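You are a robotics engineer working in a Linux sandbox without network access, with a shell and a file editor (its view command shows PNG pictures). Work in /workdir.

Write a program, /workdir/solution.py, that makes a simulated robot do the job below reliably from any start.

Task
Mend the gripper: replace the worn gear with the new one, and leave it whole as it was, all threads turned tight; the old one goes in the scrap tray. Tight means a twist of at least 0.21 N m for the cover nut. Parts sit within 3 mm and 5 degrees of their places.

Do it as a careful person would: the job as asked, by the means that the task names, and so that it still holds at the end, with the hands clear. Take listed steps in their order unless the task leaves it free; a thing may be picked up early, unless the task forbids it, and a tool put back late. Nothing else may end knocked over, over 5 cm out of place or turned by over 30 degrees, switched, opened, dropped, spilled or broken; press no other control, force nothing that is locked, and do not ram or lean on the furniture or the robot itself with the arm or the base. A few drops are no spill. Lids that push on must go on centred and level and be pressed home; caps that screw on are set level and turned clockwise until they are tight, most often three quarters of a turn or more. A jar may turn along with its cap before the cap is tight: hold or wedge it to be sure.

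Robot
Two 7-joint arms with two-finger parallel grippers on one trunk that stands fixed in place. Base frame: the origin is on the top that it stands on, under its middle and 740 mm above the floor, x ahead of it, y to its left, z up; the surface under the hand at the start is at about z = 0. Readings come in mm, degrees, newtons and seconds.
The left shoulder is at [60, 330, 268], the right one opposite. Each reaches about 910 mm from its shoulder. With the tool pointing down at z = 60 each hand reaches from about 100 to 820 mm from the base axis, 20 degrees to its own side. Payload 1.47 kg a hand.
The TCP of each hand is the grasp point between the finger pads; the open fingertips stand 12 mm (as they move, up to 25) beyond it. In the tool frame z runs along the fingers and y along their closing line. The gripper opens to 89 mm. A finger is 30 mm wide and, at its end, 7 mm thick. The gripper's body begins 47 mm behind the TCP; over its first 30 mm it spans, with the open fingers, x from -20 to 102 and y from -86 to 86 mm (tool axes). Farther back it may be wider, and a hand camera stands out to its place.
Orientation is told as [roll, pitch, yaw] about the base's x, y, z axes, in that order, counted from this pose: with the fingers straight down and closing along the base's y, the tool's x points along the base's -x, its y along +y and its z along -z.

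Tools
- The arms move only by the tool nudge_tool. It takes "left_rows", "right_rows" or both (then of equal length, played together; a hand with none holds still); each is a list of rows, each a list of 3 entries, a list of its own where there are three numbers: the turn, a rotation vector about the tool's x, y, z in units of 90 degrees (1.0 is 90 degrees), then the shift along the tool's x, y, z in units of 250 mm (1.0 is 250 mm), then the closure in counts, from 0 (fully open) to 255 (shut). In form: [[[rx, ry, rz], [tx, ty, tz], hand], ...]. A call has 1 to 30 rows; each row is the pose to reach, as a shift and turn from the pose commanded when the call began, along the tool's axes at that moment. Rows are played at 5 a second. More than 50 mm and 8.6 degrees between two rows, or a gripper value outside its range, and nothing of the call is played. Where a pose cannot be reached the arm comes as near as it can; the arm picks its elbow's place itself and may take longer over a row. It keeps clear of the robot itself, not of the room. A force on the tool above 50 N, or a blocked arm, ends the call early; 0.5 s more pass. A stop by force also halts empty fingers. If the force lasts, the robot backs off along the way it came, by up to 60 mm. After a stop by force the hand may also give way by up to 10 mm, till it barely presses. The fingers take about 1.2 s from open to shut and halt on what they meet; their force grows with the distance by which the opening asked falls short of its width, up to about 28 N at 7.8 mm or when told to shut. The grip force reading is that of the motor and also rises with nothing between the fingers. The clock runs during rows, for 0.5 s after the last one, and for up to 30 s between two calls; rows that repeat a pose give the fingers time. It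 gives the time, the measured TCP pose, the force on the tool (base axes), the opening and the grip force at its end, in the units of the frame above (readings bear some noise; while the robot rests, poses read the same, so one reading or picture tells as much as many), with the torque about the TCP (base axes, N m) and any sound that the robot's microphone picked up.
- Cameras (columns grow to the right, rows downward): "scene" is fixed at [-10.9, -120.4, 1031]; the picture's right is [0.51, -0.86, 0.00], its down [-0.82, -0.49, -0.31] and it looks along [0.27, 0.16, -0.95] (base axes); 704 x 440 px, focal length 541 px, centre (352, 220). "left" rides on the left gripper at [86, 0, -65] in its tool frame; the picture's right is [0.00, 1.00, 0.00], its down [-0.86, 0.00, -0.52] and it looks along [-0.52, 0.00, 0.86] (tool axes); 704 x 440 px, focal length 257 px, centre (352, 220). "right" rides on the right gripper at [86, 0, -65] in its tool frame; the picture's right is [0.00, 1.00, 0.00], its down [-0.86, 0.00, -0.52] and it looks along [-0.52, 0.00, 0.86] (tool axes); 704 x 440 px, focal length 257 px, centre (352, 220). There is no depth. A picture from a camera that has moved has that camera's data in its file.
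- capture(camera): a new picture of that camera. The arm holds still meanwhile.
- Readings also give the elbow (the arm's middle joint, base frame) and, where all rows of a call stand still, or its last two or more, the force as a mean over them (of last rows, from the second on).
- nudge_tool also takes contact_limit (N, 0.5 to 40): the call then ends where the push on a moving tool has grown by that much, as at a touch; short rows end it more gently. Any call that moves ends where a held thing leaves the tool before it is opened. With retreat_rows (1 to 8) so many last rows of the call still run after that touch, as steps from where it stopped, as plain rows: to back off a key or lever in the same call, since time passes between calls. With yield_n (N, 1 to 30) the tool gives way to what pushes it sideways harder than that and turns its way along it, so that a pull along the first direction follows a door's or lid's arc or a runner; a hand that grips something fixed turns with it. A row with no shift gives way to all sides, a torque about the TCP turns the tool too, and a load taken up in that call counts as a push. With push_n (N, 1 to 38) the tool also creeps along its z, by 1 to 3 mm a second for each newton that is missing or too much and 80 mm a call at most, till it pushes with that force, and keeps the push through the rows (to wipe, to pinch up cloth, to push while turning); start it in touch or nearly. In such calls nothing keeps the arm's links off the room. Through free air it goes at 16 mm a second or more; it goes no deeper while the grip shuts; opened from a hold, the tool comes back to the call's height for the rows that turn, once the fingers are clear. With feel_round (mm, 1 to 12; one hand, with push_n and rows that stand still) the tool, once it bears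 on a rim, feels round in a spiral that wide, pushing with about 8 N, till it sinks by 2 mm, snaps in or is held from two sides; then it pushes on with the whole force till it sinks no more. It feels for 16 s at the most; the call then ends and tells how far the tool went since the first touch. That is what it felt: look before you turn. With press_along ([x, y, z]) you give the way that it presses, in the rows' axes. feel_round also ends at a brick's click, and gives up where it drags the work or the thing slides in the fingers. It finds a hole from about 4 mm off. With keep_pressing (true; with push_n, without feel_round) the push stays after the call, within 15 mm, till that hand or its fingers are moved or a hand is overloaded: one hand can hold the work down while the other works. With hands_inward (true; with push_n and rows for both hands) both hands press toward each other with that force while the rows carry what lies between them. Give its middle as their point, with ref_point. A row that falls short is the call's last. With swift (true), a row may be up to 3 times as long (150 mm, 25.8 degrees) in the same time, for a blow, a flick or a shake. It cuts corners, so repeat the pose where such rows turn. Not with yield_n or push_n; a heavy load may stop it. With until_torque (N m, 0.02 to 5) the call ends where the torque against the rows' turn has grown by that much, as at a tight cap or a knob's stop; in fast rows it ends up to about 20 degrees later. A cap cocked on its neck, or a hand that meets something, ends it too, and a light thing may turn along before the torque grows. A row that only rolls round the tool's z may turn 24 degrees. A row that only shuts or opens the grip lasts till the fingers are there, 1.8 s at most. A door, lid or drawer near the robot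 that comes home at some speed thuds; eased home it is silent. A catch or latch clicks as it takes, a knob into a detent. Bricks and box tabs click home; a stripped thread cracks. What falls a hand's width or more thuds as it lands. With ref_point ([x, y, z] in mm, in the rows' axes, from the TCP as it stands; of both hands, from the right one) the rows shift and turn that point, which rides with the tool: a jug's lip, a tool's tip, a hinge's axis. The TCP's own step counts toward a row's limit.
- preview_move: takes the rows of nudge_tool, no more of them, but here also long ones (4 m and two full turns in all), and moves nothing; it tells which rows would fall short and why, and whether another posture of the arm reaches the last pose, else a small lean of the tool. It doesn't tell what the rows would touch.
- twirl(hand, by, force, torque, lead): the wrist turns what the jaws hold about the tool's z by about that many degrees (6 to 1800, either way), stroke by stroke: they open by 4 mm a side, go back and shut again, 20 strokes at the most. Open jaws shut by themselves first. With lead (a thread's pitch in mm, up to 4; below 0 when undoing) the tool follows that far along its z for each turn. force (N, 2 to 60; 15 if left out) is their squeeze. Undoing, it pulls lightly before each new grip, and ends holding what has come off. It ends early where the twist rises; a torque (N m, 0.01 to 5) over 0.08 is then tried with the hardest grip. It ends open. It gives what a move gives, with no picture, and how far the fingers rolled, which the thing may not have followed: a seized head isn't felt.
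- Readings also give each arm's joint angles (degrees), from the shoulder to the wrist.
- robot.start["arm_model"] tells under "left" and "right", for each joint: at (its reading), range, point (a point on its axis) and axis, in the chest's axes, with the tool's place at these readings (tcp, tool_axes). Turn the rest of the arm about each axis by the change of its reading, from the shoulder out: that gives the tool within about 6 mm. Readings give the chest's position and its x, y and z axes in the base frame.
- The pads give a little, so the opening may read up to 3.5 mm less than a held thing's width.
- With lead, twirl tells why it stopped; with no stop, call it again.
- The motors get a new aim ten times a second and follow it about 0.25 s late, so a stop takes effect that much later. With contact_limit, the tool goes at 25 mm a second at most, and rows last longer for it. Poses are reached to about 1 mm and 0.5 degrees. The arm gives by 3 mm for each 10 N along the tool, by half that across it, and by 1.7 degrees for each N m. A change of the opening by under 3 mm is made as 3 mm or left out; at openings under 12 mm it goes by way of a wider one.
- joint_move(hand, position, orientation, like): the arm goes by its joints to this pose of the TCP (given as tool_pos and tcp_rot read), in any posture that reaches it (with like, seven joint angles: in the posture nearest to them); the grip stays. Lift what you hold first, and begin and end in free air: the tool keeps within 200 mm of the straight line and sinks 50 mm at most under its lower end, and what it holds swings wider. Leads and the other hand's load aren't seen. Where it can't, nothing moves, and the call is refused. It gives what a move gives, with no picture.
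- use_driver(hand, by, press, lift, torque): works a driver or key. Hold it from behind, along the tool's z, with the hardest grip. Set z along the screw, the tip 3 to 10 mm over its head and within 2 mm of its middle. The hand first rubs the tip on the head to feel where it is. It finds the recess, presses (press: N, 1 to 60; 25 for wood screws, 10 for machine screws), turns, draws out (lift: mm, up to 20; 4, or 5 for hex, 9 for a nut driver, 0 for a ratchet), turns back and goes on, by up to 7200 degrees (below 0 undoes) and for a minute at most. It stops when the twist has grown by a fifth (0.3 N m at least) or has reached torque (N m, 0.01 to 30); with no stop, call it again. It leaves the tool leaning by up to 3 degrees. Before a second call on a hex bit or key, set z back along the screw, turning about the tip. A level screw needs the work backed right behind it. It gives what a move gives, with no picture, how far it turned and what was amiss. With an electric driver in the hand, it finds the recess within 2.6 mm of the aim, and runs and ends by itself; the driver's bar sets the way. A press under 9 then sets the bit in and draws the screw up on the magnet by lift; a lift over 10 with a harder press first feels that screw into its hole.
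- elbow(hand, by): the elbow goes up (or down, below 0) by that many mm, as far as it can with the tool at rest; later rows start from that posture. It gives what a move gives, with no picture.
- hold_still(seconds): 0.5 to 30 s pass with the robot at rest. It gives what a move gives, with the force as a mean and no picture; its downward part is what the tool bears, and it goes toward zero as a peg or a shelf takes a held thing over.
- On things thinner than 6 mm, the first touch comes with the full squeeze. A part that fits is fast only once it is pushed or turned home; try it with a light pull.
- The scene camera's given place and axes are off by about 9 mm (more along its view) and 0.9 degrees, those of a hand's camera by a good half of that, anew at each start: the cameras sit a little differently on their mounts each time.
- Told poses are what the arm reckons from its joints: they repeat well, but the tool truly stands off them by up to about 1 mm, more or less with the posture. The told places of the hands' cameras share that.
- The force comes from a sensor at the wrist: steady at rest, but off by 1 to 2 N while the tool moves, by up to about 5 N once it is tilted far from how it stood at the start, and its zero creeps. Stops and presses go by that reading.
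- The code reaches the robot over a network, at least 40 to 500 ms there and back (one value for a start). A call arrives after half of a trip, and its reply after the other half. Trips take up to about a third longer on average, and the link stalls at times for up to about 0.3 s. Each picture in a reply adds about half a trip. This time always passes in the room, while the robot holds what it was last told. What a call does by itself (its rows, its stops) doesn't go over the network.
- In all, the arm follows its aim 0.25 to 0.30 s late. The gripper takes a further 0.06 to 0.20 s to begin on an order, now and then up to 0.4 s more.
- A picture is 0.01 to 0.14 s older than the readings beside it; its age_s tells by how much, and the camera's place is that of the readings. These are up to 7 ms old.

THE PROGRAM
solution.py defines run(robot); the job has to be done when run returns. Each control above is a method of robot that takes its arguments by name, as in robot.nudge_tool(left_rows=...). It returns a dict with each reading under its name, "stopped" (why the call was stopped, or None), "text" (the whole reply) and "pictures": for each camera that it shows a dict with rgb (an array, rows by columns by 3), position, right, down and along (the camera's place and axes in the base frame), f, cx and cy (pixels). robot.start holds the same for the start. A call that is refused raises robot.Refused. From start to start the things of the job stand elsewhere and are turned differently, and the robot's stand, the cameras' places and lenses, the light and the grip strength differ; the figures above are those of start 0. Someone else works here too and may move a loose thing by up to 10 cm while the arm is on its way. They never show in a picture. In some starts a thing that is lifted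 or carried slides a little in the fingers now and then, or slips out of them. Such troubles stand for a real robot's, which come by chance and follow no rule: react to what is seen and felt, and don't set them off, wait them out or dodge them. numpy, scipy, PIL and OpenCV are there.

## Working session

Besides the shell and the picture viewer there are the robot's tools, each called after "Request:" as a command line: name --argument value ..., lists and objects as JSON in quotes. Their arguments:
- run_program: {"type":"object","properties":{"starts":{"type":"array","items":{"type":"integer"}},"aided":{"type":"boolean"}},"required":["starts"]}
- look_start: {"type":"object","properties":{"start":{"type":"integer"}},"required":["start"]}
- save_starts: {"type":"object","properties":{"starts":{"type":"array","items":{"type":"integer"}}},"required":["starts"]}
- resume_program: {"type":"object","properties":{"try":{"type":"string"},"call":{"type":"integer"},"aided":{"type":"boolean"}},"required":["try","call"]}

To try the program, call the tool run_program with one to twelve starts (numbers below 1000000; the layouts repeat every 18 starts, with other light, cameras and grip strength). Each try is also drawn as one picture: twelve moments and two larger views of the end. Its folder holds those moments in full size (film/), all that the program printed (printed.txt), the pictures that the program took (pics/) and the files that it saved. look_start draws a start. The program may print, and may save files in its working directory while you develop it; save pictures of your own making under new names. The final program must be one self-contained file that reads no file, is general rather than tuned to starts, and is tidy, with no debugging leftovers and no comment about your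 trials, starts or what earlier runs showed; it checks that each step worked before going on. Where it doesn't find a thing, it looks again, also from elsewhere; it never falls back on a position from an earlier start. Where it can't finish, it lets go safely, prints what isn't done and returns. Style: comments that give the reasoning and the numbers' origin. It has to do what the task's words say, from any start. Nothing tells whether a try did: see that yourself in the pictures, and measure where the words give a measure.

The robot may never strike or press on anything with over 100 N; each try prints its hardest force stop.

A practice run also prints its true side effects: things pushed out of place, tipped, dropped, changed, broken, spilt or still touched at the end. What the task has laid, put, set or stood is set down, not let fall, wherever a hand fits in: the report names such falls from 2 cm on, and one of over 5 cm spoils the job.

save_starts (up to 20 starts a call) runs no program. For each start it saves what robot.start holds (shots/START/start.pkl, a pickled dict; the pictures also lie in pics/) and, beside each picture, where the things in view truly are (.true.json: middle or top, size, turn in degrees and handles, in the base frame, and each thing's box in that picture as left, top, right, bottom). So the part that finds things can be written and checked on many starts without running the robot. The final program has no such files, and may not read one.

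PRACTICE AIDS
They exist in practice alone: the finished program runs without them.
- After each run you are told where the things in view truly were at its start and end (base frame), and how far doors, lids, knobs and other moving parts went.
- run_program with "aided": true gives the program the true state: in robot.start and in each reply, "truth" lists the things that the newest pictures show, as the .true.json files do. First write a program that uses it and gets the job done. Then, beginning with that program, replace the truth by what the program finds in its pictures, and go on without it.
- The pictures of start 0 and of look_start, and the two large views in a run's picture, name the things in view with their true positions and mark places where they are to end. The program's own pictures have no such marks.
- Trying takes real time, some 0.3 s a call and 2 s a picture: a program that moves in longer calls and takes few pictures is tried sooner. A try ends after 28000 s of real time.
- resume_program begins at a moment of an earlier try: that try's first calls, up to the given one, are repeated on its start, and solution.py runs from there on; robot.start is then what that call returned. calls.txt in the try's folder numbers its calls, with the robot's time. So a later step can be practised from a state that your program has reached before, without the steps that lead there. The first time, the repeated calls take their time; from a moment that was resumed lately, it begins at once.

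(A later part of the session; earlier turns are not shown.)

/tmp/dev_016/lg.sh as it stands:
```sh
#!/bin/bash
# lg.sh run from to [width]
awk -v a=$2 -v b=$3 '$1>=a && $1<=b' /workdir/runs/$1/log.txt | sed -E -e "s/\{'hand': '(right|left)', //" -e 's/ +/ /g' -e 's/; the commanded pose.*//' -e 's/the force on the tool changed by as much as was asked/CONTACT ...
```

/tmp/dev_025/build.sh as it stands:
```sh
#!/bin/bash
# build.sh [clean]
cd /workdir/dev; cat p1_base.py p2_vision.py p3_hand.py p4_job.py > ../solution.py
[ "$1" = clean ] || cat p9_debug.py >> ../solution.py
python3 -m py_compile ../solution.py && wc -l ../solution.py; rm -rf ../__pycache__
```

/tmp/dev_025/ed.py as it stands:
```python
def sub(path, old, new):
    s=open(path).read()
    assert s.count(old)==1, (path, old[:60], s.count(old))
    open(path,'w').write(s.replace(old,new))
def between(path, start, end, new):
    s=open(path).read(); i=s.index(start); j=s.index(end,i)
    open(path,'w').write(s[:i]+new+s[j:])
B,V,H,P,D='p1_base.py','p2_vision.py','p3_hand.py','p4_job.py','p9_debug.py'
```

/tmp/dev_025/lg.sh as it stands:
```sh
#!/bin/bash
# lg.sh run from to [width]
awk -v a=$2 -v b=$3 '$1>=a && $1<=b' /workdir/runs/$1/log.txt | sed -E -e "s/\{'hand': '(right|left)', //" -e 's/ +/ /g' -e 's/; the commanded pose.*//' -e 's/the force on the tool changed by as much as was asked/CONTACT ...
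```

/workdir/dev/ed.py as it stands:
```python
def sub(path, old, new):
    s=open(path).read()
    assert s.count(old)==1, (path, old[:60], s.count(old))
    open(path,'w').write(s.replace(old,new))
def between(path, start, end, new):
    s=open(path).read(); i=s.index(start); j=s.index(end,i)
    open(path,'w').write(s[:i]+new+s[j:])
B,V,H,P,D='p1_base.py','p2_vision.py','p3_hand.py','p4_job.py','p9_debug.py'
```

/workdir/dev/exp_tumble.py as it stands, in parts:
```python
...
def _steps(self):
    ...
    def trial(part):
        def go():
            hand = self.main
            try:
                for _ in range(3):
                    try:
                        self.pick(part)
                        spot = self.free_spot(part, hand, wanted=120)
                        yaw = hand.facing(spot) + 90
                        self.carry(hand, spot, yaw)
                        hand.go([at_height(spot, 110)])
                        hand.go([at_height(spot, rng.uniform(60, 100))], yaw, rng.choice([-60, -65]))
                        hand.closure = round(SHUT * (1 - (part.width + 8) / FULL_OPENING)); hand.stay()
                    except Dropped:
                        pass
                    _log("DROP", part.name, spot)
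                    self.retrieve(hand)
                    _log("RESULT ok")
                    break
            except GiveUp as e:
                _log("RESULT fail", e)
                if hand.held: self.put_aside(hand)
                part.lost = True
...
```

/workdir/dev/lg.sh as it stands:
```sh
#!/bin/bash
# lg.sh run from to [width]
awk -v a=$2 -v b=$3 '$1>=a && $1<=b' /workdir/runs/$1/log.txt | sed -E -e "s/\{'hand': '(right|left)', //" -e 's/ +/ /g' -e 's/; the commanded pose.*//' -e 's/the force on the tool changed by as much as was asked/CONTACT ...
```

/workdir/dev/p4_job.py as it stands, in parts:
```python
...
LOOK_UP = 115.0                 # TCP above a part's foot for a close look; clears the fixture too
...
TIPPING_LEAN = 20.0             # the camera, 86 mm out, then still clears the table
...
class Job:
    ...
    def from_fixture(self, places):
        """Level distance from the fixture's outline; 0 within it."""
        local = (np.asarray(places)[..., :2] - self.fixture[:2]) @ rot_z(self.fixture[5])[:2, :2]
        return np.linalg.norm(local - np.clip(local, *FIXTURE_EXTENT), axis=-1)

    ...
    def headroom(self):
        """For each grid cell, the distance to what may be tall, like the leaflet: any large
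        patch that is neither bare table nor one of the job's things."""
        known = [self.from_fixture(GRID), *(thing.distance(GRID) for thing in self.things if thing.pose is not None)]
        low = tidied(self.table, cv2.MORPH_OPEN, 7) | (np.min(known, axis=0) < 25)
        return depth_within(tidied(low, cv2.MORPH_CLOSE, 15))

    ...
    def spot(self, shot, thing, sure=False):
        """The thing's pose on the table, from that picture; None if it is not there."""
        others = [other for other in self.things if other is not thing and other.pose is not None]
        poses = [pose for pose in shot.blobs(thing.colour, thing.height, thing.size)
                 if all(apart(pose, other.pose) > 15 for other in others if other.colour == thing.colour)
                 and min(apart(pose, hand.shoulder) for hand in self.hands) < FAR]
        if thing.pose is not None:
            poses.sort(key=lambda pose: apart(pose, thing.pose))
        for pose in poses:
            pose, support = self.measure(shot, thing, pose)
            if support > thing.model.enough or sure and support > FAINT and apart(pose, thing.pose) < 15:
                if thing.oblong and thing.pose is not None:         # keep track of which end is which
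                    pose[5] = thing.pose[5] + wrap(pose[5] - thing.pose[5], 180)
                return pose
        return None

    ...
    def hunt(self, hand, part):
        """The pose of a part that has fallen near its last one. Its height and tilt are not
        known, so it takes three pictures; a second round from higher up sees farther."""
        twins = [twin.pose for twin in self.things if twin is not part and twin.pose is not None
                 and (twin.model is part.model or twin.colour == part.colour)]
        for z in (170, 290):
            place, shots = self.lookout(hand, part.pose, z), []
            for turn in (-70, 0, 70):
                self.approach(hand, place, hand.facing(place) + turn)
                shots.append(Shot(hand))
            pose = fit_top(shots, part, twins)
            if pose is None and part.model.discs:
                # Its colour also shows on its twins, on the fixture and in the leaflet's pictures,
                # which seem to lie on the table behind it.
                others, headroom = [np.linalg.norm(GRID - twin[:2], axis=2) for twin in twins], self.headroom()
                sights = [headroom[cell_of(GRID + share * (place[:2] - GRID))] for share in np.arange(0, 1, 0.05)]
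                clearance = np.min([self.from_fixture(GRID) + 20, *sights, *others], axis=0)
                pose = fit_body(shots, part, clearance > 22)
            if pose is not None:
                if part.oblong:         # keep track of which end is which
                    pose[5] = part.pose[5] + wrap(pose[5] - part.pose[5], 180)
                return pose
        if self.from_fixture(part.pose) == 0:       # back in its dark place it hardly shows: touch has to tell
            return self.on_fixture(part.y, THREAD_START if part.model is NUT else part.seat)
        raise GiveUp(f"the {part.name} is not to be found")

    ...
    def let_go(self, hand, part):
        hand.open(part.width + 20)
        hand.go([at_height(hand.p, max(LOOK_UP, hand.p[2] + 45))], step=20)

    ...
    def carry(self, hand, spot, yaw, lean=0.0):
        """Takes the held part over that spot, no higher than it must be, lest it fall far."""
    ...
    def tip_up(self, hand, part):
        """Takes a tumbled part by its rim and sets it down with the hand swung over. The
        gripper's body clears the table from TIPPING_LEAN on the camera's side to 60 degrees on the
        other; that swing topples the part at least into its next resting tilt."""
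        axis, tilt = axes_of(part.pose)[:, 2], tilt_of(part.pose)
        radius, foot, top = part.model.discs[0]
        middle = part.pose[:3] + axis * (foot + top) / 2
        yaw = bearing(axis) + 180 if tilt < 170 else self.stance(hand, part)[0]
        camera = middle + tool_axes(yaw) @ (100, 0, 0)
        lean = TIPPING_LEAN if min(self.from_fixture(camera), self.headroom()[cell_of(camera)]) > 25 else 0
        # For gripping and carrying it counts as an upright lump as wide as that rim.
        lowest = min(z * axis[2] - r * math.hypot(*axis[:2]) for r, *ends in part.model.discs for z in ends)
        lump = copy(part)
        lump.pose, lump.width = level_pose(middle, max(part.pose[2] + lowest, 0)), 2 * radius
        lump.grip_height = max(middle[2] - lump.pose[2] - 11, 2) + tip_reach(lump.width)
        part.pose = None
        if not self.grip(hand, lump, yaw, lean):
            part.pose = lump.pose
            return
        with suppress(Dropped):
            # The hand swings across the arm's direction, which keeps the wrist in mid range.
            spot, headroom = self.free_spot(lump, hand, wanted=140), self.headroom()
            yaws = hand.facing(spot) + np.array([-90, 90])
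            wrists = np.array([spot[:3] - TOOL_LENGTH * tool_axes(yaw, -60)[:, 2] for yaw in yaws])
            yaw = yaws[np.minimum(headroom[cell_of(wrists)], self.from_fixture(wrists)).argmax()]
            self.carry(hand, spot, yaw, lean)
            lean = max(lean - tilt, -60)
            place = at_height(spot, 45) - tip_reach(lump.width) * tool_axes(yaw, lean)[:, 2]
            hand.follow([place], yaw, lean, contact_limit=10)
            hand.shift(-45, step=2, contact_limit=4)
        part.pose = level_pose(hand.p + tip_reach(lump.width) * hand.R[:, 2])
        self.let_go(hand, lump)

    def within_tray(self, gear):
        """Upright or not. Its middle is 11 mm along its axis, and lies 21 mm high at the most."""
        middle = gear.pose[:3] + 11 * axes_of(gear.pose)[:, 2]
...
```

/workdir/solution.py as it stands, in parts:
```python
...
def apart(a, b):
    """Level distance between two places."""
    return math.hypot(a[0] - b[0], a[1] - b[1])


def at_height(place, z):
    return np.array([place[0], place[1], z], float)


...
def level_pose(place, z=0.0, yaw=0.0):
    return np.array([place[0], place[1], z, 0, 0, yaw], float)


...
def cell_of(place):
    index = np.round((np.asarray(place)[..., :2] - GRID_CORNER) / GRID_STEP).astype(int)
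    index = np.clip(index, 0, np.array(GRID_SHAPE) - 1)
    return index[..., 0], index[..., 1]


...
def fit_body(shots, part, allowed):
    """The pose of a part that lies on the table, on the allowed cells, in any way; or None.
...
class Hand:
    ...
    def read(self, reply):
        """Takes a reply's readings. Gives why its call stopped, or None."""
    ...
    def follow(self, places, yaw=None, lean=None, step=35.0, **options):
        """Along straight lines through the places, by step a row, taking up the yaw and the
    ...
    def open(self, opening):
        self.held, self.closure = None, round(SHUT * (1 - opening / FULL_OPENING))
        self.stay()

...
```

```bash
cd /workdir/dev; cat > /tmp/e1.py <<'E'
exec(open('ed.py').read())
sub(P,"""        lean = TIPPING_LEAN if min(self.from_fixture(camera), self.headroom()[cell_of(camera)]) > 25 else 0
""","""        lean = TIPPING_LEAN if self.from_fixture(camera) > 25 and self.headroom()[cell_of(camera)] > 50 else 0
""")
sub(P,"""            self.carry(hand, spot, yaw, lean)
            lean = max(lean - tilt, -60)
""","""            self.carry(hand, spot, yaw)
            lean = max(lean - tilt, -60)
""")
sub(P,"""        self.let_go(hand, lump)

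""","""        self.let_go(hand, lump)
        hand.follow([at_height(part.pose, LOOK_UP)], lean=0.0)      # a leaning hand needs more room to turn

""")
sub(P,"""            poses.sort(key=lambda pose: apart(pose, thing.pose))
""","""            poses.sort(key=lambda pose: apart(pose, thing.pose))
            if thing.colour == "brass":     # next to the plate, which is yellow too, it makes no patch of its own
                poses.append(level_pose(thing.pose))
""")
sub(P,"""                pose = fit_body(shots, part, clearance > 22)
            if pose is not None:
""","""                pose = fit_body(shots, part, clearance > 22)
            if pose is None:            # it may have skidded farther than those two search
                pose = next((seen for shot in shots if (seen := self.spot(shot, part)) is not None), None)
            if pose is not None:
""")
E
python3 /tmp/e1.py; python3 --version; cd ..; dev/build.sh; cat dev/p8_inject.py >> solution.py; grep -n "level_pose(thing.pose)" -B8 -A10 dev/p4_job.py
```

```text
Python 3.13.15
1522 ../solution.py
291-        """The thing's pose on the table, from that picture; None if it is not there."""
292-        others = [other for other in self.things if other is not thing and other.pose is not None]
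293-        poses = [pose for pose in shot.blobs(thing.colour, thing.height, thing.size)
294-                 if all(apart(pose, other.pose) > 15 for other in others if other.colour == thing.colour)
295-                 and min(apart(pose, hand.shoulder) for hand in self.hands) < FAR]
296-        if thing.pose is not None:
297-            poses.sort(key=lambda pose: apart(pose, thing.pose))
298-            if thing.colour == "brass":     # next to the plate, which is yellow too, it makes no patch of its own
299:                poses.append(level_pose(thing.pose))
300-        for pose in poses:
301-            pose, support = self.measure(shot, thing, pose)
302-            if support > thing.model.enough or sure and support > FAINT and apart(pose, thing.pose) < 15:
303-                if thing.oblong and thing.pose is not None:         # keep track of which end is which
304-                    pose[5] = thing.pose[5] + wrap(pose[5] - thing.pose[5], 180)
305-                return pose
306-        return None
307-
308-    def find(self, hand, thing):
309-        """Looks at a thing from close by till it is where the hand expects it, since others
```

Request:
run_program --starts '[30,34,36,40,42,43,44,45,46,47,48,49]' --aided true

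```text
start 30: the program ran to its end; ended at 1244 s after 245 calls; force stops 0; side effects: none; picture: runs/058_start30/film.png
truly, at the start (base frame, mm): short jaw middle [316.0, 102.0, 46.0], turned -90.0 degrees; long jaw middle [337.0, 137.0, 46.0], turned -90.0 degrees; new gear middle [397.0, 278.0, 11.0], turned 144.0 degrees; gripper cover middle [375.0, 120.0, 60.0], turned -90.0 degrees; cover nut middle [375.0, 182.0, 63.0], turned -90.0 degrees; cover nut middle [375.0, 58.0, 63.0], turned -90.0 degrees; grip scrap top [335.0, -260.0, 4.0], turned -90.0 degrees; gripper leaflet middle [590.0, 6.0, 133.0], turned -110.0 degrees; scrap tray middle [335.0, -260.0, 15.0], turned -90.0 degrees
truly, at the end (base frame, mm): short jaw middle [316.0, 102.0, 46.0], turned -90.0 degrees; long jaw middle [337.0, 137.0, 46.0], turned -90.0 degrees; new gear middle [375.0, 120.0, 50.0], turned 149.0 degrees; gripper cover middle [375.0, 120.0, 60.0], turned -91.0 degrees; cover nut middle [375.0, 182.0, 62.0], turned 74.0 degrees; cover nut middle [375.0, 58.0, 62.0], turned -30.0 degrees; gripper leaflet middle [590.0, 6.0, 133.0], turned -110.0 degrees
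inj 72 second nut lift_out; inj 101 cover lift_out; calls 245 t 1243.9

start 34: the program ran to its end; ended at 1768 s after 452 calls; force stops 0; side effects: none; picture: runs/058_start34/film.png
truly, at the start (base frame, mm): short jaw middle [316.0, 103.0, 46.0], turned -90.0 degrees; long jaw middle [336.0, 137.0, 46.0], turned -90.0 degrees; new gear middle [446.0, 615.0, 11.0], turned -159.0 degrees; gripper cover middle [375.0, 120.0, 60.0], turned -90.0 degrees; cover nut middle [375.0, 182.0, 63.0], turned -90.0 degrees; cover nut middle [375.0, 58.0, 63.0], turned -90.0 degrees; grip scrap top [335.0, -260.0, 4.0], turned -90.0 degrees; gripper leaflet middle [609.0, 77.0, 133.0], turned -102.0 degrees; scrap tray middle [335.0, -260.0, 15.0], turned -90.0 degrees
truly, at the end (base frame, mm): short jaw middle [316.0, 103.0, 46.0], turned -90.0 degrees; long jaw middle [337.0, 137.0, 46.0], turned -90.0 degrees; gripper cover middle [375.0, 120.0, 60.0], turned -90.0 degrees; cover nut middle [375.0, 182.0, 62.0], turned 41.0 degrees; cover nut middle [375.0, 58.0, 62.0], turned -14.0 degrees; gripper leaflet middle [609.0, 77.0, 133.0], turned -102.0 degrees
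inj 39 new gear carry; The new gear has slipped out of the fingers.
inj 161 new gear carry; inj 200 cover carry; inj 270 second nut carry; inj 287 second nut carry; inj 329 second nut carry; inj 412 second nut carry; calls 452 t 1768.3

start 36: the program ran to its end; ended at 1753 s after 503 calls; force stops 0; side effects: none; picture: runs/058_start36/film.png
truly, at the start (base frame, mm): short jaw middle [316.0, 102.0, 46.0], turned -90.0 degrees; long jaw middle [337.0, 137.0, 46.0], turned -90.0 degrees; new gear middle [202.0, 304.0, 11.0], turned -178.0 degrees; gripper cover middle [375.0, 120.0, 60.0], turned -90.0 degrees; cover nut middle [375.0, 182.0, 63.0], turned -90.0 degrees; cover nut middle [375.0, 58.0, 63.0], turned -90.0 degrees; grip scrap top [335.0, -260.0, 4.0], turned -90.0 degrees; gripper leaflet middle [608.0, 202.0, 133.0], turned -84.0 degrees; scrap tray middle [335.0, -260.0, 15.0], turned -90.0 degrees
truly, at the end (base frame, mm): short jaw middle [316.0, 102.0, 46.0], turned -90.0 degrees; long jaw middle [337.0, 137.0, 46.0], turned -90.0 degrees; gripper cover middle [375.0, 120.0, 60.0], turned -90.0 degrees; cover nut middle [375.0, 182.0, 62.0], turned -110.0 degrees; cover nut middle [375.0, 58.0, 62.0], turned 64.0 degrees; gripper leaflet middle [608.0, 202.0, 133.0], turned -84.0 degrees
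inj 39 new gear carry; inj 58 new gear carry; inj 135 worn gear lift_out; inj 166 worn gear carry; inj 247 first nut carry; inj 273 first nut carry; inj 319 second nut carry; inj 335 second nut carry; inj 358 second nut carry; calls 503 t 1752.5

start 40: the program ran to its end; ended at 1396 s after 308 calls; force stops 0; side effects: none; picture: runs/058_start40/film.png
truly, at the start (base frame, mm): short jaw middle [216.0, 102.0, 46.0], turned -90.0 degrees; long jaw middle [237.0, 137.0, 46.0], turned -90.0 degrees; new gear middle [322.0, 532.0, 11.0], turned -122.0 degrees; gripper cover middle [275.0, 120.0, 60.0], turned -90.0 degrees; cover nut middle [275.0, 182.0, 63.0], turned -90.0 degrees; cover nut middle [275.0, 58.0, 63.0], turned -90.0 degrees; grip scrap top [235.0, -260.0, 4.0], turned -90.0 degrees; gripper leaflet middle [527.0, 45.0, 133.0], turned -92.0 degrees
truly, at the end (base frame, mm): short jaw middle [216.0, 102.0, 46.0], turned -90.0 degrees; long jaw middle [237.0, 137.0, 46.0], turned -90.0 degrees; new gear middle [275.0, 120.0, 50.0], turned -91.0 degrees; gripper cover middle [275.0, 120.0, 60.0], turned -90.0 degrees; cover nut middle [275.0, 182.0, 62.0], turned 173.0 degrees; cover nut middle [275.0, 58.0, 62.0], turned -27.0 degrees; worn gear middle [236.0, -260.0, 15.0], turned -131.0 degrees; grip scrap top [235.0, -260.0, 4.0], turned -90.0 degrees; gripper leaflet middle [527.0, 45.0, 133.0], turned -92.0 degrees
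inj 41 new gear carry; inj 61 new gear carry; inj 98 first nut carry; inj 127 cover lift_out; inj 141 cover lift_out; inj 211 cover carry; inj 271 second nut carry; calls 308 t 1396.4

start 42: the program ran to its end; ended at 1328 s after 278 calls; force stops 0; side effects: none; picture: runs/058_start42/film.png
truly, at the start (base frame, mm): short jaw middle [216.0, 102.0, 46.0], turned -90.0 degrees; long jaw middle [237.0, 137.0, 46.0], turned -90.0 degrees; new gear middle [265.0, 478.0, 11.0], turned -93.0 degrees; gripper cover middle [275.0, 120.0, 60.0], turned -90.0 degrees; cover nut middle [275.0, 182.0, 63.0], turned -90.0 degrees; cover nut middle [275.0, 58.0, 63.0], turned -90.0 degrees; grip scrap top [235.0, -260.0, 4.0], turned -90.0 degrees; gripper leaflet middle [513.0, 62.0, 133.0], turned -81.0 degrees
truly, at the end (base frame, mm): short jaw middle [216.0, 102.0, 46.0], turned -90.0 degrees; long jaw middle [237.0, 137.0, 46.0], turned -90.0 degrees; new gear middle [275.0, 119.0, 50.0], turned -60.0 degrees; gripper cover middle [274.0, 120.0, 60.0], turned -90.0 degrees; cover nut middle [275.0, 182.0, 62.0], turned -62.0 degrees; cover nut middle [275.0, 58.0, 62.0], turned 130.0 degrees; worn gear middle [236.0, -260.0, 15.0], turned -156.0 degrees; grip scrap top [235.0, -260.0, 4.0], turned -90.0 degrees; gripper leaflet middle [513.0, 62.0, 133.0], turned -81.0 degrees
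inj 92 worn gear carry; inj 177 first nut carry; inj 215 first nut carry; calls 278 t 1327.7

start 43: the program ran to its end; ended at 1578 s after 391 calls; force stops 0; side effects: none; picture: runs/058_start43/film.png
truly, at the start (base frame, mm): short jaw middle [216.0, 102.0, 46.0], turned -90.0 degrees; long jaw middle [237.0, 137.0, 46.0], turned -90.0 degrees; gripper cover middle [275.0, 120.0, 60.0], turned -90.0 degrees; cover nut middle [275.0, 182.0, 63.0], turned -90.0 degrees; cover nut middle [275.0, 58.0, 63.0], turned -90.0 degrees; grip scrap top [235.0, -260.0, 4.0], turned -90.0 degrees; gripper leaflet middle [512.0, -12.0, 133.0], turned -101.0 degrees
truly, at the end (base frame, mm): short jaw middle [216.0, 102.0, 46.0], turned -90.0 degrees; long jaw middle [237.0, 137.0, 46.0], turned -90.0 degrees; gripper cover middle [275.0, 120.0, 60.0], turned -90.0 degrees; cover nut middle [275.0, 182.0, 62.0], turned 73.0 degrees; cover nut middle [275.0, 58.0, 62.0], turned -87.0 degrees; worn gear middle [238.0, -259.0, 15.0], turned -122.0 degrees; grip scrap top [235.0, -260.0, 4.0], turned -90.0 degrees; gripper leaflet middle [512.0, -12.0, 133.0], turned -101.0 degrees
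inj 74 second nut carry; inj 138 new gear carry; inj 194 cover carry; inj 228 first nut carry; inj 245 first nut carry; inj 287 second nut carry; inj 312 second nut carry; calls 391 t 1577.5

start 44: the program ran to its end; ended at 1407 s after 322 calls; force stops 0; side effects: none; picture: runs/058_start44/film.png
truly, at the start (base frame, mm): short jaw middle [216.0, 102.0, 46.0], turned -90.0 degrees; long jaw middle [237.0, 137.0, 46.0], turned -90.0 degrees; new gear middle [272.0, 245.0, 11.0], turned -80.0 degrees; gripper cover middle [275.0, 120.0, 60.0], turned -90.0 degrees; cover nut middle [275.0, 182.0, 63.0], turned -90.0 degrees; cover nut middle [275.0, 58.0, 63.0], turned -90.0 degrees; grip scrap top [235.0, -260.0, 4.0], turned -90.0 degrees; gripper leaflet middle [510.0, 209.0, 133.0], turned -76.0 degrees; scrap tray middle [235.0, -260.0, 15.0], turned -90.0 degrees
truly, at the end (base frame, mm): short jaw middle [216.0, 102.0, 46.0], turned -90.0 degrees; long jaw middle [237.0, 137.0, 46.0], turned -90.0 degrees; new gear middle [275.0, 120.0, 50.0], turned -93.0 degrees; gripper cover middle [275.0, 120.0, 60.0], turned -90.0 degrees; cover nut middle [275.0, 182.0, 62.0], turned 116.0 degrees; cover nut middle [275.0, 58.0, 62.0], turned -4.0 degrees; worn gear middle [238.0, -260.0, 15.0], turned -123.0 degrees; grip scrap top [235.0, -260.0, 4.0], turned -90.0 degrees; gripper leaflet middle [510.0, 209.0, 133.0], turned -76.0 degrees
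The first nut has slipped out of the fingers.
inj 53 first nut carry; inj 77 second nut carry; inj 118 second nut carry; inj 134 second nut carry; inj 240 cover carry; calls 322 t 1406.5

start 45: the program ran to its end; ended at 1293 s after 260 calls; force stops 0; side effects: none; picture: runs/058_start45/film.png
truly, at the start (base frame, mm): short jaw middle [316.0, 102.0, 46.0], turned -90.0 degrees; long jaw middle [337.0, 137.0, 46.0], turned -90.0 degrees; new gear middle [256.0, 338.0, 11.0], turned 20.0 degrees; gripper cover middle [375.0, 120.0, 60.0], turned -90.0 degrees; cover nut middle [375.0, 182.0, 63.0], turned -90.0 degrees; cover nut middle [375.0, 58.0, 63.0], turned -90.0 degrees; grip scrap top [335.0, -260.0, 4.0], turned -90.0 degrees; gripper leaflet middle [604.0, 234.0, 133.0], turned -74.0 degrees; scrap tray middle [335.0, -260.0, 15.0], turned -90.0 degrees
truly, at the end (base frame, mm): short jaw middle [316.0, 103.0, 46.0], turned -89.0 degrees; long jaw middle [337.0, 137.0, 46.0], turned -90.0 degrees; new gear middle [375.0, 119.0, 50.0], turned -3.0 degrees; gripper cover middle [375.0, 119.0, 60.0], turned -90.0 degrees; cover nut middle [375.0, 182.0, 62.0], turned -30.0 degrees; cover nut middle [375.0, 58.0, 62.0], turned 91.0 degrees; worn gear middle [335.0, -260.0, 15.0], turned -131.0 degrees; grip scrap top [335.0, -260.0, 4.0], turned -90.0 degrees; gripper leaflet middle [604.0, 234.0, 133.0], turned -74.0 degrees
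inj 79 second nut lift_out; inj 98 second nut lift_out; The cover has slipped out of the fingers.
calls 260 t 1293.1

start 46: the program ran to its end; ended at 1604 s after 368 calls; force stops 0; side effects: none; picture: runs/058_start46/film.png
truly, at the start (base frame, mm): short jaw middle [216.0, 102.0, 46.0], turned -90.0 degrees; long jaw middle [237.0, 137.0, 46.0], turned -90.0 degrees; new gear middle [365.0, 341.0, 11.0], turned 43.0 degrees; gripper cover middle [275.0, 120.0, 60.0], turned -90.0 degrees; cover nut middle [275.0, 182.0, 63.0], turned -90.0 degrees; cover nut middle [275.0, 58.0, 63.0], turned -90.0 degrees; grip scrap top [235.0, -260.0, 4.0], turned -90.0 degrees; gripper leaflet middle [548.0, 56.0, 133.0], turned -85.0 degrees
truly, at the end (base frame, mm): short jaw middle [216.0, 102.0, 46.0], turned -90.0 degrees; long jaw middle [237.0, 137.0, 46.0], turned -90.0 degrees; gripper cover middle [275.0, 120.0, 60.0], turned -90.0 degrees; cover nut middle [275.0, 182.0, 62.0], turned 44.0 degrees; cover nut middle [275.0, 58.0, 62.0], turned -75.0 degrees; worn gear middle [236.0, -260.0, 15.0], turned -50.0 degrees; grip scrap top [235.0, -260.0, 4.0], turned -90.0 degrees; gripper leaflet middle [548.0, 56.0, 133.0], turned -85.0 degrees
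inj 58 first nut lift_out; inj 78 first nut carry; inj 96 first nut lift_out; inj 153 worn gear carry; inj 264 second nut carry; calls 368 t 1603.7

start 47: the program ran to its end; ended at 1474 s after 410 calls; force stops 0; side effects: none; picture: runs/058_start47/film.png
truly, at the start (base frame, mm): short jaw middle [316.0, 103.0, 46.0], turned -90.0 degrees; long jaw middle [336.0, 137.0, 46.0], turned -90.0 degrees; new gear middle [201.0, 129.0, 11.0], turned 149.0 degrees; gripper cover middle [375.0, 120.0, 60.0], turned -90.0 degrees; cover nut middle [375.0, 182.0, 63.0], turned -90.0 degrees; cover nut middle [375.0, 58.0, 63.0], turned -90.0 degrees; grip scrap top [335.0, -260.0, 4.0], turned -90.0 degrees; gripper leaflet middle [612.0, 53.0, 133.0], turned -94.0 degrees; scrap tray middle [335.0, -260.0, 15.0], turned -90.0 degrees
truly, at the end (base frame, mm): short jaw middle [317.0, 102.0, 46.0], turned -90.0 degrees; long jaw middle [336.0, 137.0, 46.0], turned -90.0 degrees; gripper cover middle [375.0, 120.0, 60.0], turned -90.0 degrees; cover nut middle [194.0, 152.0, 8.0], turned 63.0 degrees; cover nut middle [375.0, 58.0, 62.0], turned 67.0 degrees; worn gear middle [335.0, -260.0, 15.0], turned -130.0 degrees; gripper leaflet middle [612.0, 53.0, 133.0], turned -94.0 degrees; scrap tray middle [335.0, -260.0, 15.0], turned -90.0 degrees
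inj 39 first nut carry; inj 130 cover carry; inj 160 cover carry; inj 176 cover carry; inj 193 cover carry; inj 270 second nut carry; inj 341 second nut carry; The second nut has slipped out of the fingers.
The second nut has slipped out of the fingers.
Stopped: the right arm's way is not free (the arm fell short). Not done: screw on the second nut.
calls 410 t 1473.7

start 48: the program ran to its end; ended at 1311 s after 319 calls; force stops 0; side effects: none; picture: runs/058_start48/film.png
truly, at the start (base frame, mm): short jaw middle [316.0, 102.0, 46.0], turned -90.0 degrees; long jaw middle [337.0, 137.0, 46.0], turned -90.0 degrees; new gear middle [397.0, 278.0, 11.0], turned 144.0 degrees; gripper cover middle [375.0, 120.0, 60.0], turned -90.0 degrees; cover nut middle [375.0, 182.0, 63.0], turned -90.0 degrees; cover nut middle [375.0, 58.0, 63.0], turned -90.0 degrees; grip scrap top [335.0, -260.0, 4.0], turned -90.0 degrees; gripper leaflet middle [590.0, 6.0, 133.0], turned -110.0 degrees; scrap tray middle [335.0, -260.0, 15.0], turned -90.0 degrees
truly, at the end (base frame, mm): short jaw middle [316.0, 102.0, 46.0], turned -90.0 degrees; long jaw middle [337.0, 137.0, 46.0], turned -90.0 degrees; new gear middle [375.0, 120.0, 50.0], turned 150.0 degrees; gripper cover middle [375.0, 120.0, 60.0], turned -90.0 degrees; cover nut middle [375.0, 182.0, 62.0], turned 0.0 degrees; cover nut middle [375.0, 58.0, 62.0], turned -31.0 degrees; worn gear middle [335.0, -260.0, 15.0], turned -129.0 degrees; grip scrap top [335.0, -260.0, 4.0], turned -90.0 degrees; gripper leaflet middle [590.0, 6.0, 133.0], turned -110.0 degrees
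inj 40 new gear carry; inj 60 new gear carry; inj 113 second nut carry; inj 139 worn gear carry; inj 202 cover carry; calls 319 t 1310.5

start 49: the program ran to its end; ended at 1544 s after 469 calls; force stops 0; side effects: none; picture: runs/058_start49/film.png
truly, at the start (base frame, mm): short jaw middle [166.0, 152.0, 46.0], turned -90.0 degrees; long jaw middle [187.0, 187.0, 46.0], turned -90.0 degrees; gripper cover middle [225.0, 170.0, 60.0], turned -90.0 degrees; cover nut middle [225.0, 232.0, 63.0], turned -90.0 degrees; cover nut middle [225.0, 108.0, 63.0], turned -90.0 degrees; grip scrap top [185.0, -210.0, 4.0], turned -90.0 degrees; gripper leaflet middle [440.0, 273.0, 133.0], turned -81.0 degrees
truly, at the end (base frame, mm): short jaw middle [166.0, 152.0, 46.0], turned -90.0 degrees; long jaw middle [187.0, 187.0, 46.0], turned -90.0 degrees; new gear middle [246.0, 30.0, 11.0], turned 107.0 degrees; gripper cover middle [244.0, -48.0, 11.0], turned 0.0 degrees; cover nut middle [176.0, 28.0, 8.0], turned 25.0 degrees; cover nut middle [373.0, -86.0, 8.0], turned 148.0 degrees; worn gear middle [230.0, 134.0, 49.0], turned -134.0 degrees; grip scrap top [185.0, -210.0, 4.0], turned -90.0 degrees; gripper leaflet middle [440.0, 273.0, 133.0], turned -81.0 degrees
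inj 41 new gear carry; inj 92 first nut carry; inj 134 first nut carry; inj 189 cover carry; inj 214 worn gear carry; Stopped: the fallen worn gear cannot be set upright. Not done: scrap the worn gear, put in the new gear, check the jaws, put on the cover, screw on the first nut, screw on the second nut.
calls 469 t 1543.8
```

```bash
cd /workdir; dev/lg.sh 058_start47 375 412 300 | grep -vE " fit |free_spot \(|lower|> hunt|reach_for \(|> spot|lay_down|let_go" | sed -E 's/TRUE.*(cover nut \[[^;]*; cover nut[^;]*).*/TRUE \1/' | tail -60
```

```text
 386 1428.5 . nudge r 10r p [238.5, 146.4, 170.0] [0.0, -0.1, 179.5] w 88.8 g 0.1 F [-0.8, -0.7, -0.7] Tz -0.01 e 500 q [-44, -36, 102, 111, 39, 66, 43] 
 387 1428.5 TRUE cover nut [230, 107, 8] z0 y24 t0; cover nut [375, 58, 62] z54 y67 t0
 387 1428.5 > approach (right,[238. 146. 170.],249.49) 
 388 1431.8 . nudge r 12r p [238.0, 146.7, 170.1] [0.1, -0.2, -110.7] w 88.8 g 0.0 F [-0.8, -0.6, -0.8] Tz 0.0 e 526 q [-50, -25, 113, 112, 26, 60, -18] 
 389 1431.8 TRUE cover nut [230, 107, 8] z0 y24 t0; cover nut [375, 58, 62] z54 y67 t0
 389 1431.8 > approach (right,[238. 146. 170.],319.49) 
 390 1435.2 . nudge r 12r p [237.5, 146.7, 170.4] [0.0, -0.2, -40.7] w 88.8 g 0.0 F [-0.7, -0.7, -0.8] Tz -0.01 e 538 q [-60, -18, 125, 113, 17, 58, -82] 
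 391 1435.2 TRUE cover nut [230, 107, 8] z0 y24 t0; cover nut [375, 58, 62] z54 y67 t0
 391 1435.2 fit_top [230.22 107.28 0.49 1. 0.48 0. ]
 391 1435.2 < hunt [230.22 107.28 0.49 1. 0.48 0. ]
 391 1435.2 > pick (second nut) 
 391 1435.2 > find (right,second nut) 
 391 1435.2 > approach (right,[230.22 107.28 115. ],233.72,0.00) 
 392 1441.3 . nudge r 14r p [230.6, 106.9, 115.0] [-0.2, 0.1, -126.3] w 88.8 g 0.1 F [-0.8, -0.7, -0.8] Tz 0.0 e 534 q [-47, -21, 113, 125, 26, 49, -4] 
 393 1441.3 TRUE cover nut [230, 107, 8] z0 y24 t0; cover nut [375, 58, 62] z54 y67 t0
 393 1441.3 < spot [229.73 106.51 0. 0. 0. 90. ]
 393 1441.3 < find True
 393 1441.3 > grip (right,second nut,-126.30) 
 394 1443.5 . nudge r 2r p [230.6, 106.9, 115.0] [-0.2, 0.1, -126.2] w 47.6 g 0.1 F [-0.7, -0.4, -0.8] Tz 0.0 e 534 q [-47, -21, 113, 125, 26, 49, -4] 
 395 1444.6 . nudge r 2r p [226.7, 102.6, 114.9] [0.1, -0.3, -126.2] w 47.6 g 0.1 F [-0.8, -0.6, -0.6] Tz -0.01 e 536 q [-46, -20, 112, 126, 26, 49, -4] 
 396 1449.0 . nudge r 19r {'contact_limit': 8} p [226.6, 102.6, 28.4] [0.2, -0.2, -126.2] w 47.6 g 0.0 F [-0.8, -0.5, -0.1] Tz -0.01 e 502 q [-59, -31, 128, 128, 40, 40, -13] 
 396 1449.0 < reach_for True
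 397 1450.7 . nudge r 2r p [226.5, 102.7, 28.4] [0.1, 0.0, -126.2] w 27.1 g 26.0 F [-0.7, -0.6, -0.5] Tz 0.0 e 503 q [-59, -31, 128, 128, 40, 39, -13] 
 397 1450.7 < grip True
 397 1450.7 > put_aside (right) 
 397 1450.7 < free_spot [218. 106. 0. 0. 0. 90.]
 397 1450.7 > carry (right,[218. 106. 0. 0. 0. 90.],235.07,0.00) 
 398 1453.0 . nudge r 4r p [226.5, 102.4, 66.6] [0.0, 0.0, -126.2] w 0.0 g 8.6 F [-0.8, -0.8, -0.6] Tz 0.0 e 519 q [-53, -26, 121, 128, 34, 43, -9] stop@4: the held thing left the tool
 398 1453.0 ! carry Dropped('the second nut is lost')
 398 1453.0 > retrieve (right) 
 399 1454.5 . nudge r 4r p [226.0, 102.1, 114.9] [0.0, 0.0, -126.2] w 0.0 g 20.6 F [-0.7, -0.7, -0.7] Tz -0.01 e 536 q [-45, -20, 112, 127, 25, 48, -3] 
 399 1454.5 > salvage (right,second nut) 
 400 1456.8 . nudge r 2r p [226.0, 102.1, 114.8] [0.1, 0.0, -126.2] w 88.3 g 0.1 F [-0.6, -0.8, -0.6] Tz -0.01 e 536 q [-45, -20, 112, 127, 25, 48, -3] 
 400 1456.8 > approach (right,[230. 106. 170.],178.69) 
 401 1458.3 . nudge r 3r p [226.5, 101.6, 169.4] [0.0, 0.0, -126.2] w 88.3 g 0.0 F [-0.7, -0.6, -0.3] Tz -0.01 e 552 q [-35, -12, 101, 124, 15, 55, 4] 
 402 1460.8 . nudge r 9r p [230.2, 106.1, 170.0] [0.0, 0.1, 178.5] w 88.3 g 0.1 F [-1.0, -0.9, -0.8] Tz -0.01 e 530 q [-33, -26, 95, 121, 30, 60, 48] 
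 403 1460.8 TRUE cover nut [194, 152, 8] z0 y63 t180; cover nut [375, 58, 62] z54 y67 t0
 403 1460.8 > approach (right,[230. 106. 170.],248.69) 
 404 1464.2 . nudge r 12r p [230.6, 106.5, 169.7] [0.0, -0.1, -111.2] w 88.3 g 0.1 F [-0.7, -0.6, -0.6] Tz -0.01 e 551 q [-40, -13, 106, 122, 15, 55, -11] 
 405 1464.2 TRUE cover nut [194, 152, 8] z0 y63 t180; cover nut [375, 58, 62] z54 y67 t0
 405 1464.2 > approach (right,[230. 106. 170.],318.69) 
 406 1467.3 . nudge r 11r p [229.9, 106.2, 170.3] [0.1, -0.2, -41.3] w 88.3 g 0.1 F [-0.8, -0.5, -0.8] Tz 0.01 e 555 q [-48, -8, 115, 123, 9, 54, -77] 
 407 1467.3 TRUE cover nut [194, 152, 8] z0 y63 t180; cover nut [375, 58, 62] z54 y67 t0
 407 1467.3 fit_top [193.83 151.93 16.24 -80.93 157.59 0. ]
 407 1467.3 < hunt [193.83 151.93 16.24 -80.93 157.59 0. ]
 407 1467.3 > tip_up (right,second nut) 
 407 1467.3 > grip (right,second nut,314.47,20.00) 
 408 1471.8 . nudge r 2r p [229.9, 106.3, 170.3] [0.1, -0.2, -41.4] w 48.3 g 0.1 F [-0.8, -0.6, -0.8] Tz 0.01 e 555 q [-48, -8, 115, 123, 9, 54, -76] 
 409 1472.9 . nudge r 5r p [211.0, 129.1, 170.1] [-0.2, -4.7, -42.3] w 48.3 g 0.0 F [-0.9, -0.6, -0.8] Tz 0.01 e 545 q [-50, -15, 120, 117, 10, 58, -73] right hand out of reach, approached as far as the arm can: row 2 (row 2: the arm would meet the other arm; short by 32.0 mm and 5.0 degrees)
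 410 1473.7 . nudge r 20r {'contact_limit': 15} p [211.4, 128.8, 170.1] [-0.2, -4.7, -42.3] w 48.3 g 0.0 F [-0.9, -0.6, -0.8] Tz 0.01 e 545 q [-50, -15, 120, 117, 10, 58, -73] right hand out of reach, approached as far as the arm can: row 1 (row 1: the arm would meet the other arm; short by 4.0 mm a
 410 1473.7 ! reach_for GiveUp("the right arm's way is not free (the arm fell short)")
 410 1473.7 ! grip GiveUp("the right arm's way is not free (the arm fell short)")
 410 1473.7 ! tip_up GiveUp("the right arm's way is not free (the arm fell short)")
 410 1473.7 ! salvage GiveUp("the right arm's way is not free (the arm fell short)")
 410 1473.7 ! retrieve GiveUp("the right arm's way is not free (the arm fell short)")
 410 1473.7 ! put_aside GiveUp("the right arm's way is not free (the arm fell short)")
 410 1473.7 ! pick GiveUp("the right arm's way is not free (the arm fell short)")
 410 1473.7 ! set_in GiveUp("the right arm's way is not free (the arm fell short)")
 410 1473.7 ! screw_on GiveUp("the right arm's way is not free (the arm fell short)")
 410 1473.7 > stand_down () 
```

```bash
cd /workdir; dev/lg.sh 058_start49 212 245 200 | grep -vE " fit |> approach|free_spot \(|lower|> hunt|reach_for \(|> spot|lay_down|let_go" | sed -E 's/TRUE.*(worn gear \[[^;]*).*/TRUE \1/' | head -50; ls runs/058_start49/pics | sed -n 30,70p | tr '\n' ' '
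```

```text
 212 900.4 . nudge r 2r p [225.8, 169.8, 75.8] [0.1, 0.2, -108.5] w 17.9 g 27.5 F [0.5, 0.2, -0.6] Tz -0.01 e 468 q [-53, -42, 117, 112, 46, 56, -30] 
 212 900.4 < grip True
 212 900.4 > lift_out (right) 
 213 904.3 . nudge r 16r {'contact_limit': 15} p [225.9, 170.3, 120.8] [0.1, 0.2, -108.5] w 17.9 g 27.6 F [0.3, 0.1, -1.2] Tz -0.01 e 483 q [-50, -39, 112, 110, 42, 61, -28] 
 213 904.3 > carry (right,[ 188.54 -212.02 0. 0. 0. -0.05],222.50,14.07) 
 214 906.1 . nudge r 4r p [243.1, 107.0, 120.0] [-0.1, -2.0, -112.6] w 32.0 g 0.0 F [0.4, 0.1, -1.2] Tz 0.0 e 503 q [-44, -34, 104, 121, 39, 59, -28] 
 214 906.1 INJECT worn gear carry 1 25
 214 906.1 ! carry Dropped('the worn gear is lost')
 214 906.1 > retrieve (right) 
 215 907.2 . nudge r 2r p [243.2, 106.8, 119.8] [0.0, -2.1, -112.6] w 32.0 g 0.0 F [0.5, 0.2, -1.0] Tz -0.01 e 503 q [-44, -34, 104, 120, 39, 59, -28] 
 215 907.2 > salvage (right,worn gear) 
 216 909.1 . nudge r 2r p [243.2, 106.8, 119.8] [0.0, -2.1, -112.6] w 88.9 g 0.0 F [0.4, 0.2, -1.1] Tz -0.01 e 503 q [-44, -34, 104, 120, 39, 59, -28] 
 217 910.7 . nudge r 3r p [243.2, 106.9, 170.2] [0.0, -2.1, -112.6] w 88.9 g 0.0 F [0.4, 0.2, -1.1] Tz -0.01 e 516 q [-39, -31, 97, 118, 34, 65, -25] 
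 218 913.8 . nudge r 12r p [242.0, 106.3, 170.2] [-0.1, 0.0, 177.2] w 88.9 g 0.1 F [0.5, 0.2, -1.0] Tz -0.02 e 474 q [-35, -46, 88, 118, 49, 72, 35] 
 219 913.8 TRUE worn gear [237, 135, 49] z25 y139 t122
 220 917.5 . nudge r 12r p [242.0, 106.0, 169.8] [0.0, -0.2, -112.3] w 88.9 g 0.0 F [0.4, 0.1, -1.1] Tz 0.0 e 519 q [-36, -30, 95, 120, 34, 62, -26] 
 221 917.5 TRUE worn gear [237, 135, 49] z25 y139 t122
 222 920.8 . nudge r 11r p [242.1, 105.5, 169.6] [-0.1, -0.2, -42.7] w 88.9 g 0.0 F [0.5, 0.1, -0.9] Tz 0.0 e 547 q [-41, -15, 105, 121, 17, 56, -83] 
 223 920.8 TRUE worn gear [237, 135, 49] z25 y139 t122
 223 920.8 fit_top None
 223 920.8 fit_body None
 224 928.8 . nudge r 5r p [241.6, 105.7, 289.1] [0.0, -0.2, -42.8] w 88.9 g 0.0 F [0.5, 0.2, -1.0] Tz 0.0 e 557 q [-20, -11, 81, 108, 11, 74, -79] 
 225 934.0 . nudge r 22r p [242.7, 105.8, 290.4] [0.1, 0.1, 177.2] w 88.9 g 0.0 F [0.4, 0.1, -1.1] Tz -0.01 e 485 q [-35, -45, 76, 105, 43, 89, 37] 
 226 934.0 TRUE worn gear [237, 135, 49] z25 y139 t122
 227 937.5 . nudge r 12r p [241.7, 106.3, 289.8] [0.0, -0.1, -112.7] w 88.9 g 0.1 F [0.6, 0.0, -0.9] Tz -0.02 e 528 q [-29, -29, 80, 106, 29, 80, -22] 
 228 937.5 TRUE worn gear [237, 135, 49] z25 y139 t122
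 229 941.1 . nudge r 12r p [242.1, 106.1, 290.1] [0.0, 0.0, -42.7] w 88.9 g 0.0 F [0.6, 0.1, -1.0] Tz -0.01 e 557 q [-20, -11, 82, 108, 11, 74, -79] 
 230 941.1 TRUE worn gear [237, 135, 49] z25 y139 t122
 230 941.1 fit_top None
 230 941.1 fit_body None
 230 941.1 < hunt [225.64 170.1 39. 0. 0. -0.21]
 230 941.1 > grip (right,worn gear,251.66,0.00) 
 231 949.4 . nudge r 2r p [242.1, 106.1, 289.9] [0.0, 0.0, -42.8] w 37.7 g 0.1 F [0.7, 0.1, -0.9] Tz -0.01 e 557 q [-20, -11, 82, 108, 11, 74, -79] 
 232 952.5 . nudge r 11r p [225.3, 170.3, 115.5] [0.1, 0.2, -108.3] w 37.7 g 0.0 F [0.4, 0.1, -1.0] Tz -0.01 e 477 q [-49, -41, 111, 110, 44, 61, -29] 
 233 955.1 . nudge r 9r {'contact_limit': 8} p [225.4, 169.8, 75.5] [0.1, 0.2, -108.3] w 37.7 g 0.0 F [0.6, 0.2, -0.9] Tz -0.01 e 463 q [-52, -44, 115, 112, 48, 57, -32] 
 233 955.1 < reach_for True
 234 956.8 . nudge r 2r p [225.7, 169.6, 75.5] [0.0, -0.1, -108.3] w 8.1 g 27.9 F [2.4, -0.3, -1.0] Tz -0.02 e 463 q [-52, -44, 115, 111, 48, 58, -32] 
 235 958.5 . nudge r 2r p [224.9, 170.4, 76.5] [0.0, -0.1, -108.3] w 37.7 g 0.0 F [0.4, 0.2, -1.0] Tz -0.02 e 463 q [-52, -44, 115, 111, 48, 58, -31] 
 236 960.0 . nudge r 4r p [225.5, 170.7, 121.8] [0.0, 0.0, -108.4] w 37.7 g 0.0 F [0.6, 0.1, -1.1] Tz -0.01 e 479 q [-49, -40, 110, 110, 44, 62, -29] 
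 236 960.0 < grip False
 237 962.0 . nudge r 2r p [225.5, 170.8, 121.6] [0.0, -0.1, -108.3] w 88.4 g 0.1 F [0.7, 0.2, -1.1] Tz -0.01 e 479 q [-49, -41, 110, 110, 44, 62, -29] 
 238 963.6 . nudge r 3r p [225.5, 170.1, 170.5] [0.0, 0.0, -108.3] w 88.4 g 0.2 F [0.6, 0.2, -1.2] Tz 0.0 e 493 q [-46, -37, 105, 107, 39, 68, -26] 
 239 966.7 . nudge r 12r p [225.9, 170.6, 169.7] [0.0, -0.1, -178.1] w 88.4 g 0.1 F [0.6, 0.1, -1.2] Tz 0.0 e 458 q [-44, -48, 97, 106, 50, 75, 37] 
 240 966.7 TRUE worn gear [234, 134, 49] z25 y-171 t122
 241 970.1 . nudge r 11r p [225.8, 170.3, 169.8] [-0.4, 0.1, -108.4] w 88.4 g 0.2 F [0.6, 0.2, -1.3] Tz 0.0 e 495 q [-47, -36, 106, 107, 39, 67, -26] 
 242 970.1 TRUE worn gear [234, 134, 49] z25 y-171 t122
 243 973.9 . nudge r 12r p [225.8, 170.1, 170.0] [0.1, 0.1, -38.3] w 88.4 g 0.1 F [0.6, 0.2, -1.1] Tz -0.01 e 519 q [-54, -26, 118, 108, 27, 61, -89] 
 244 973.9 TRUE worn gear [234, 134, 49] z25 y-171 t122
 244 973.9 fit_top None
 244 973.9 fit_body None
045_left.png 047_left.json 047_left.png 061_left.json 061_left.png 063_left.json 063_left.png 066_left.json 066_left.png 074_left.json 074_left.png 088_left.json 088_left.png 091_left.json 091_left.png 127_right.json 127_right.png 130_right.json 130_right.png 132_right.json 132_right.png 135_right.json 135_right.png 137_right.json 137_right.png 139_right.json 139_right.png 156_right.json 156_right.png 158_right.json 158_right.png 160_right.json 160_right.png 175_right.json 175_right.png 177_right.json 177_right.png 179_right.json 179_right.png 196_right.json 196_right.png 
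```

```bash
cd /workdir; python3 - <<'E'
from PIL import Image
import glob
ims=[]
for r,ns in (('058_start49',(219,221,223)),('057_start37',(169,171,173))):
    row=[]
    for n in ns:
        f=glob.glob(f'runs/{r}/pics/{n:03d}_right.png')[0]
        row.append(Image.open(f).crop((190,100,520,400)).resize((660,600),Image.LANCZOS))
    ims.append(row)
M=Image.new('RGB',(1980,1200))
for i,row in enumerate(ims):
    for j,im in enumerate(row): M.paste(im,(660*j,600*i))
M.save('/tmp/m.png')
E
```

```text
Traceback (most recent call last):
  File "<stdin>", line 7, in <module>
IndexError: list index out of range
```

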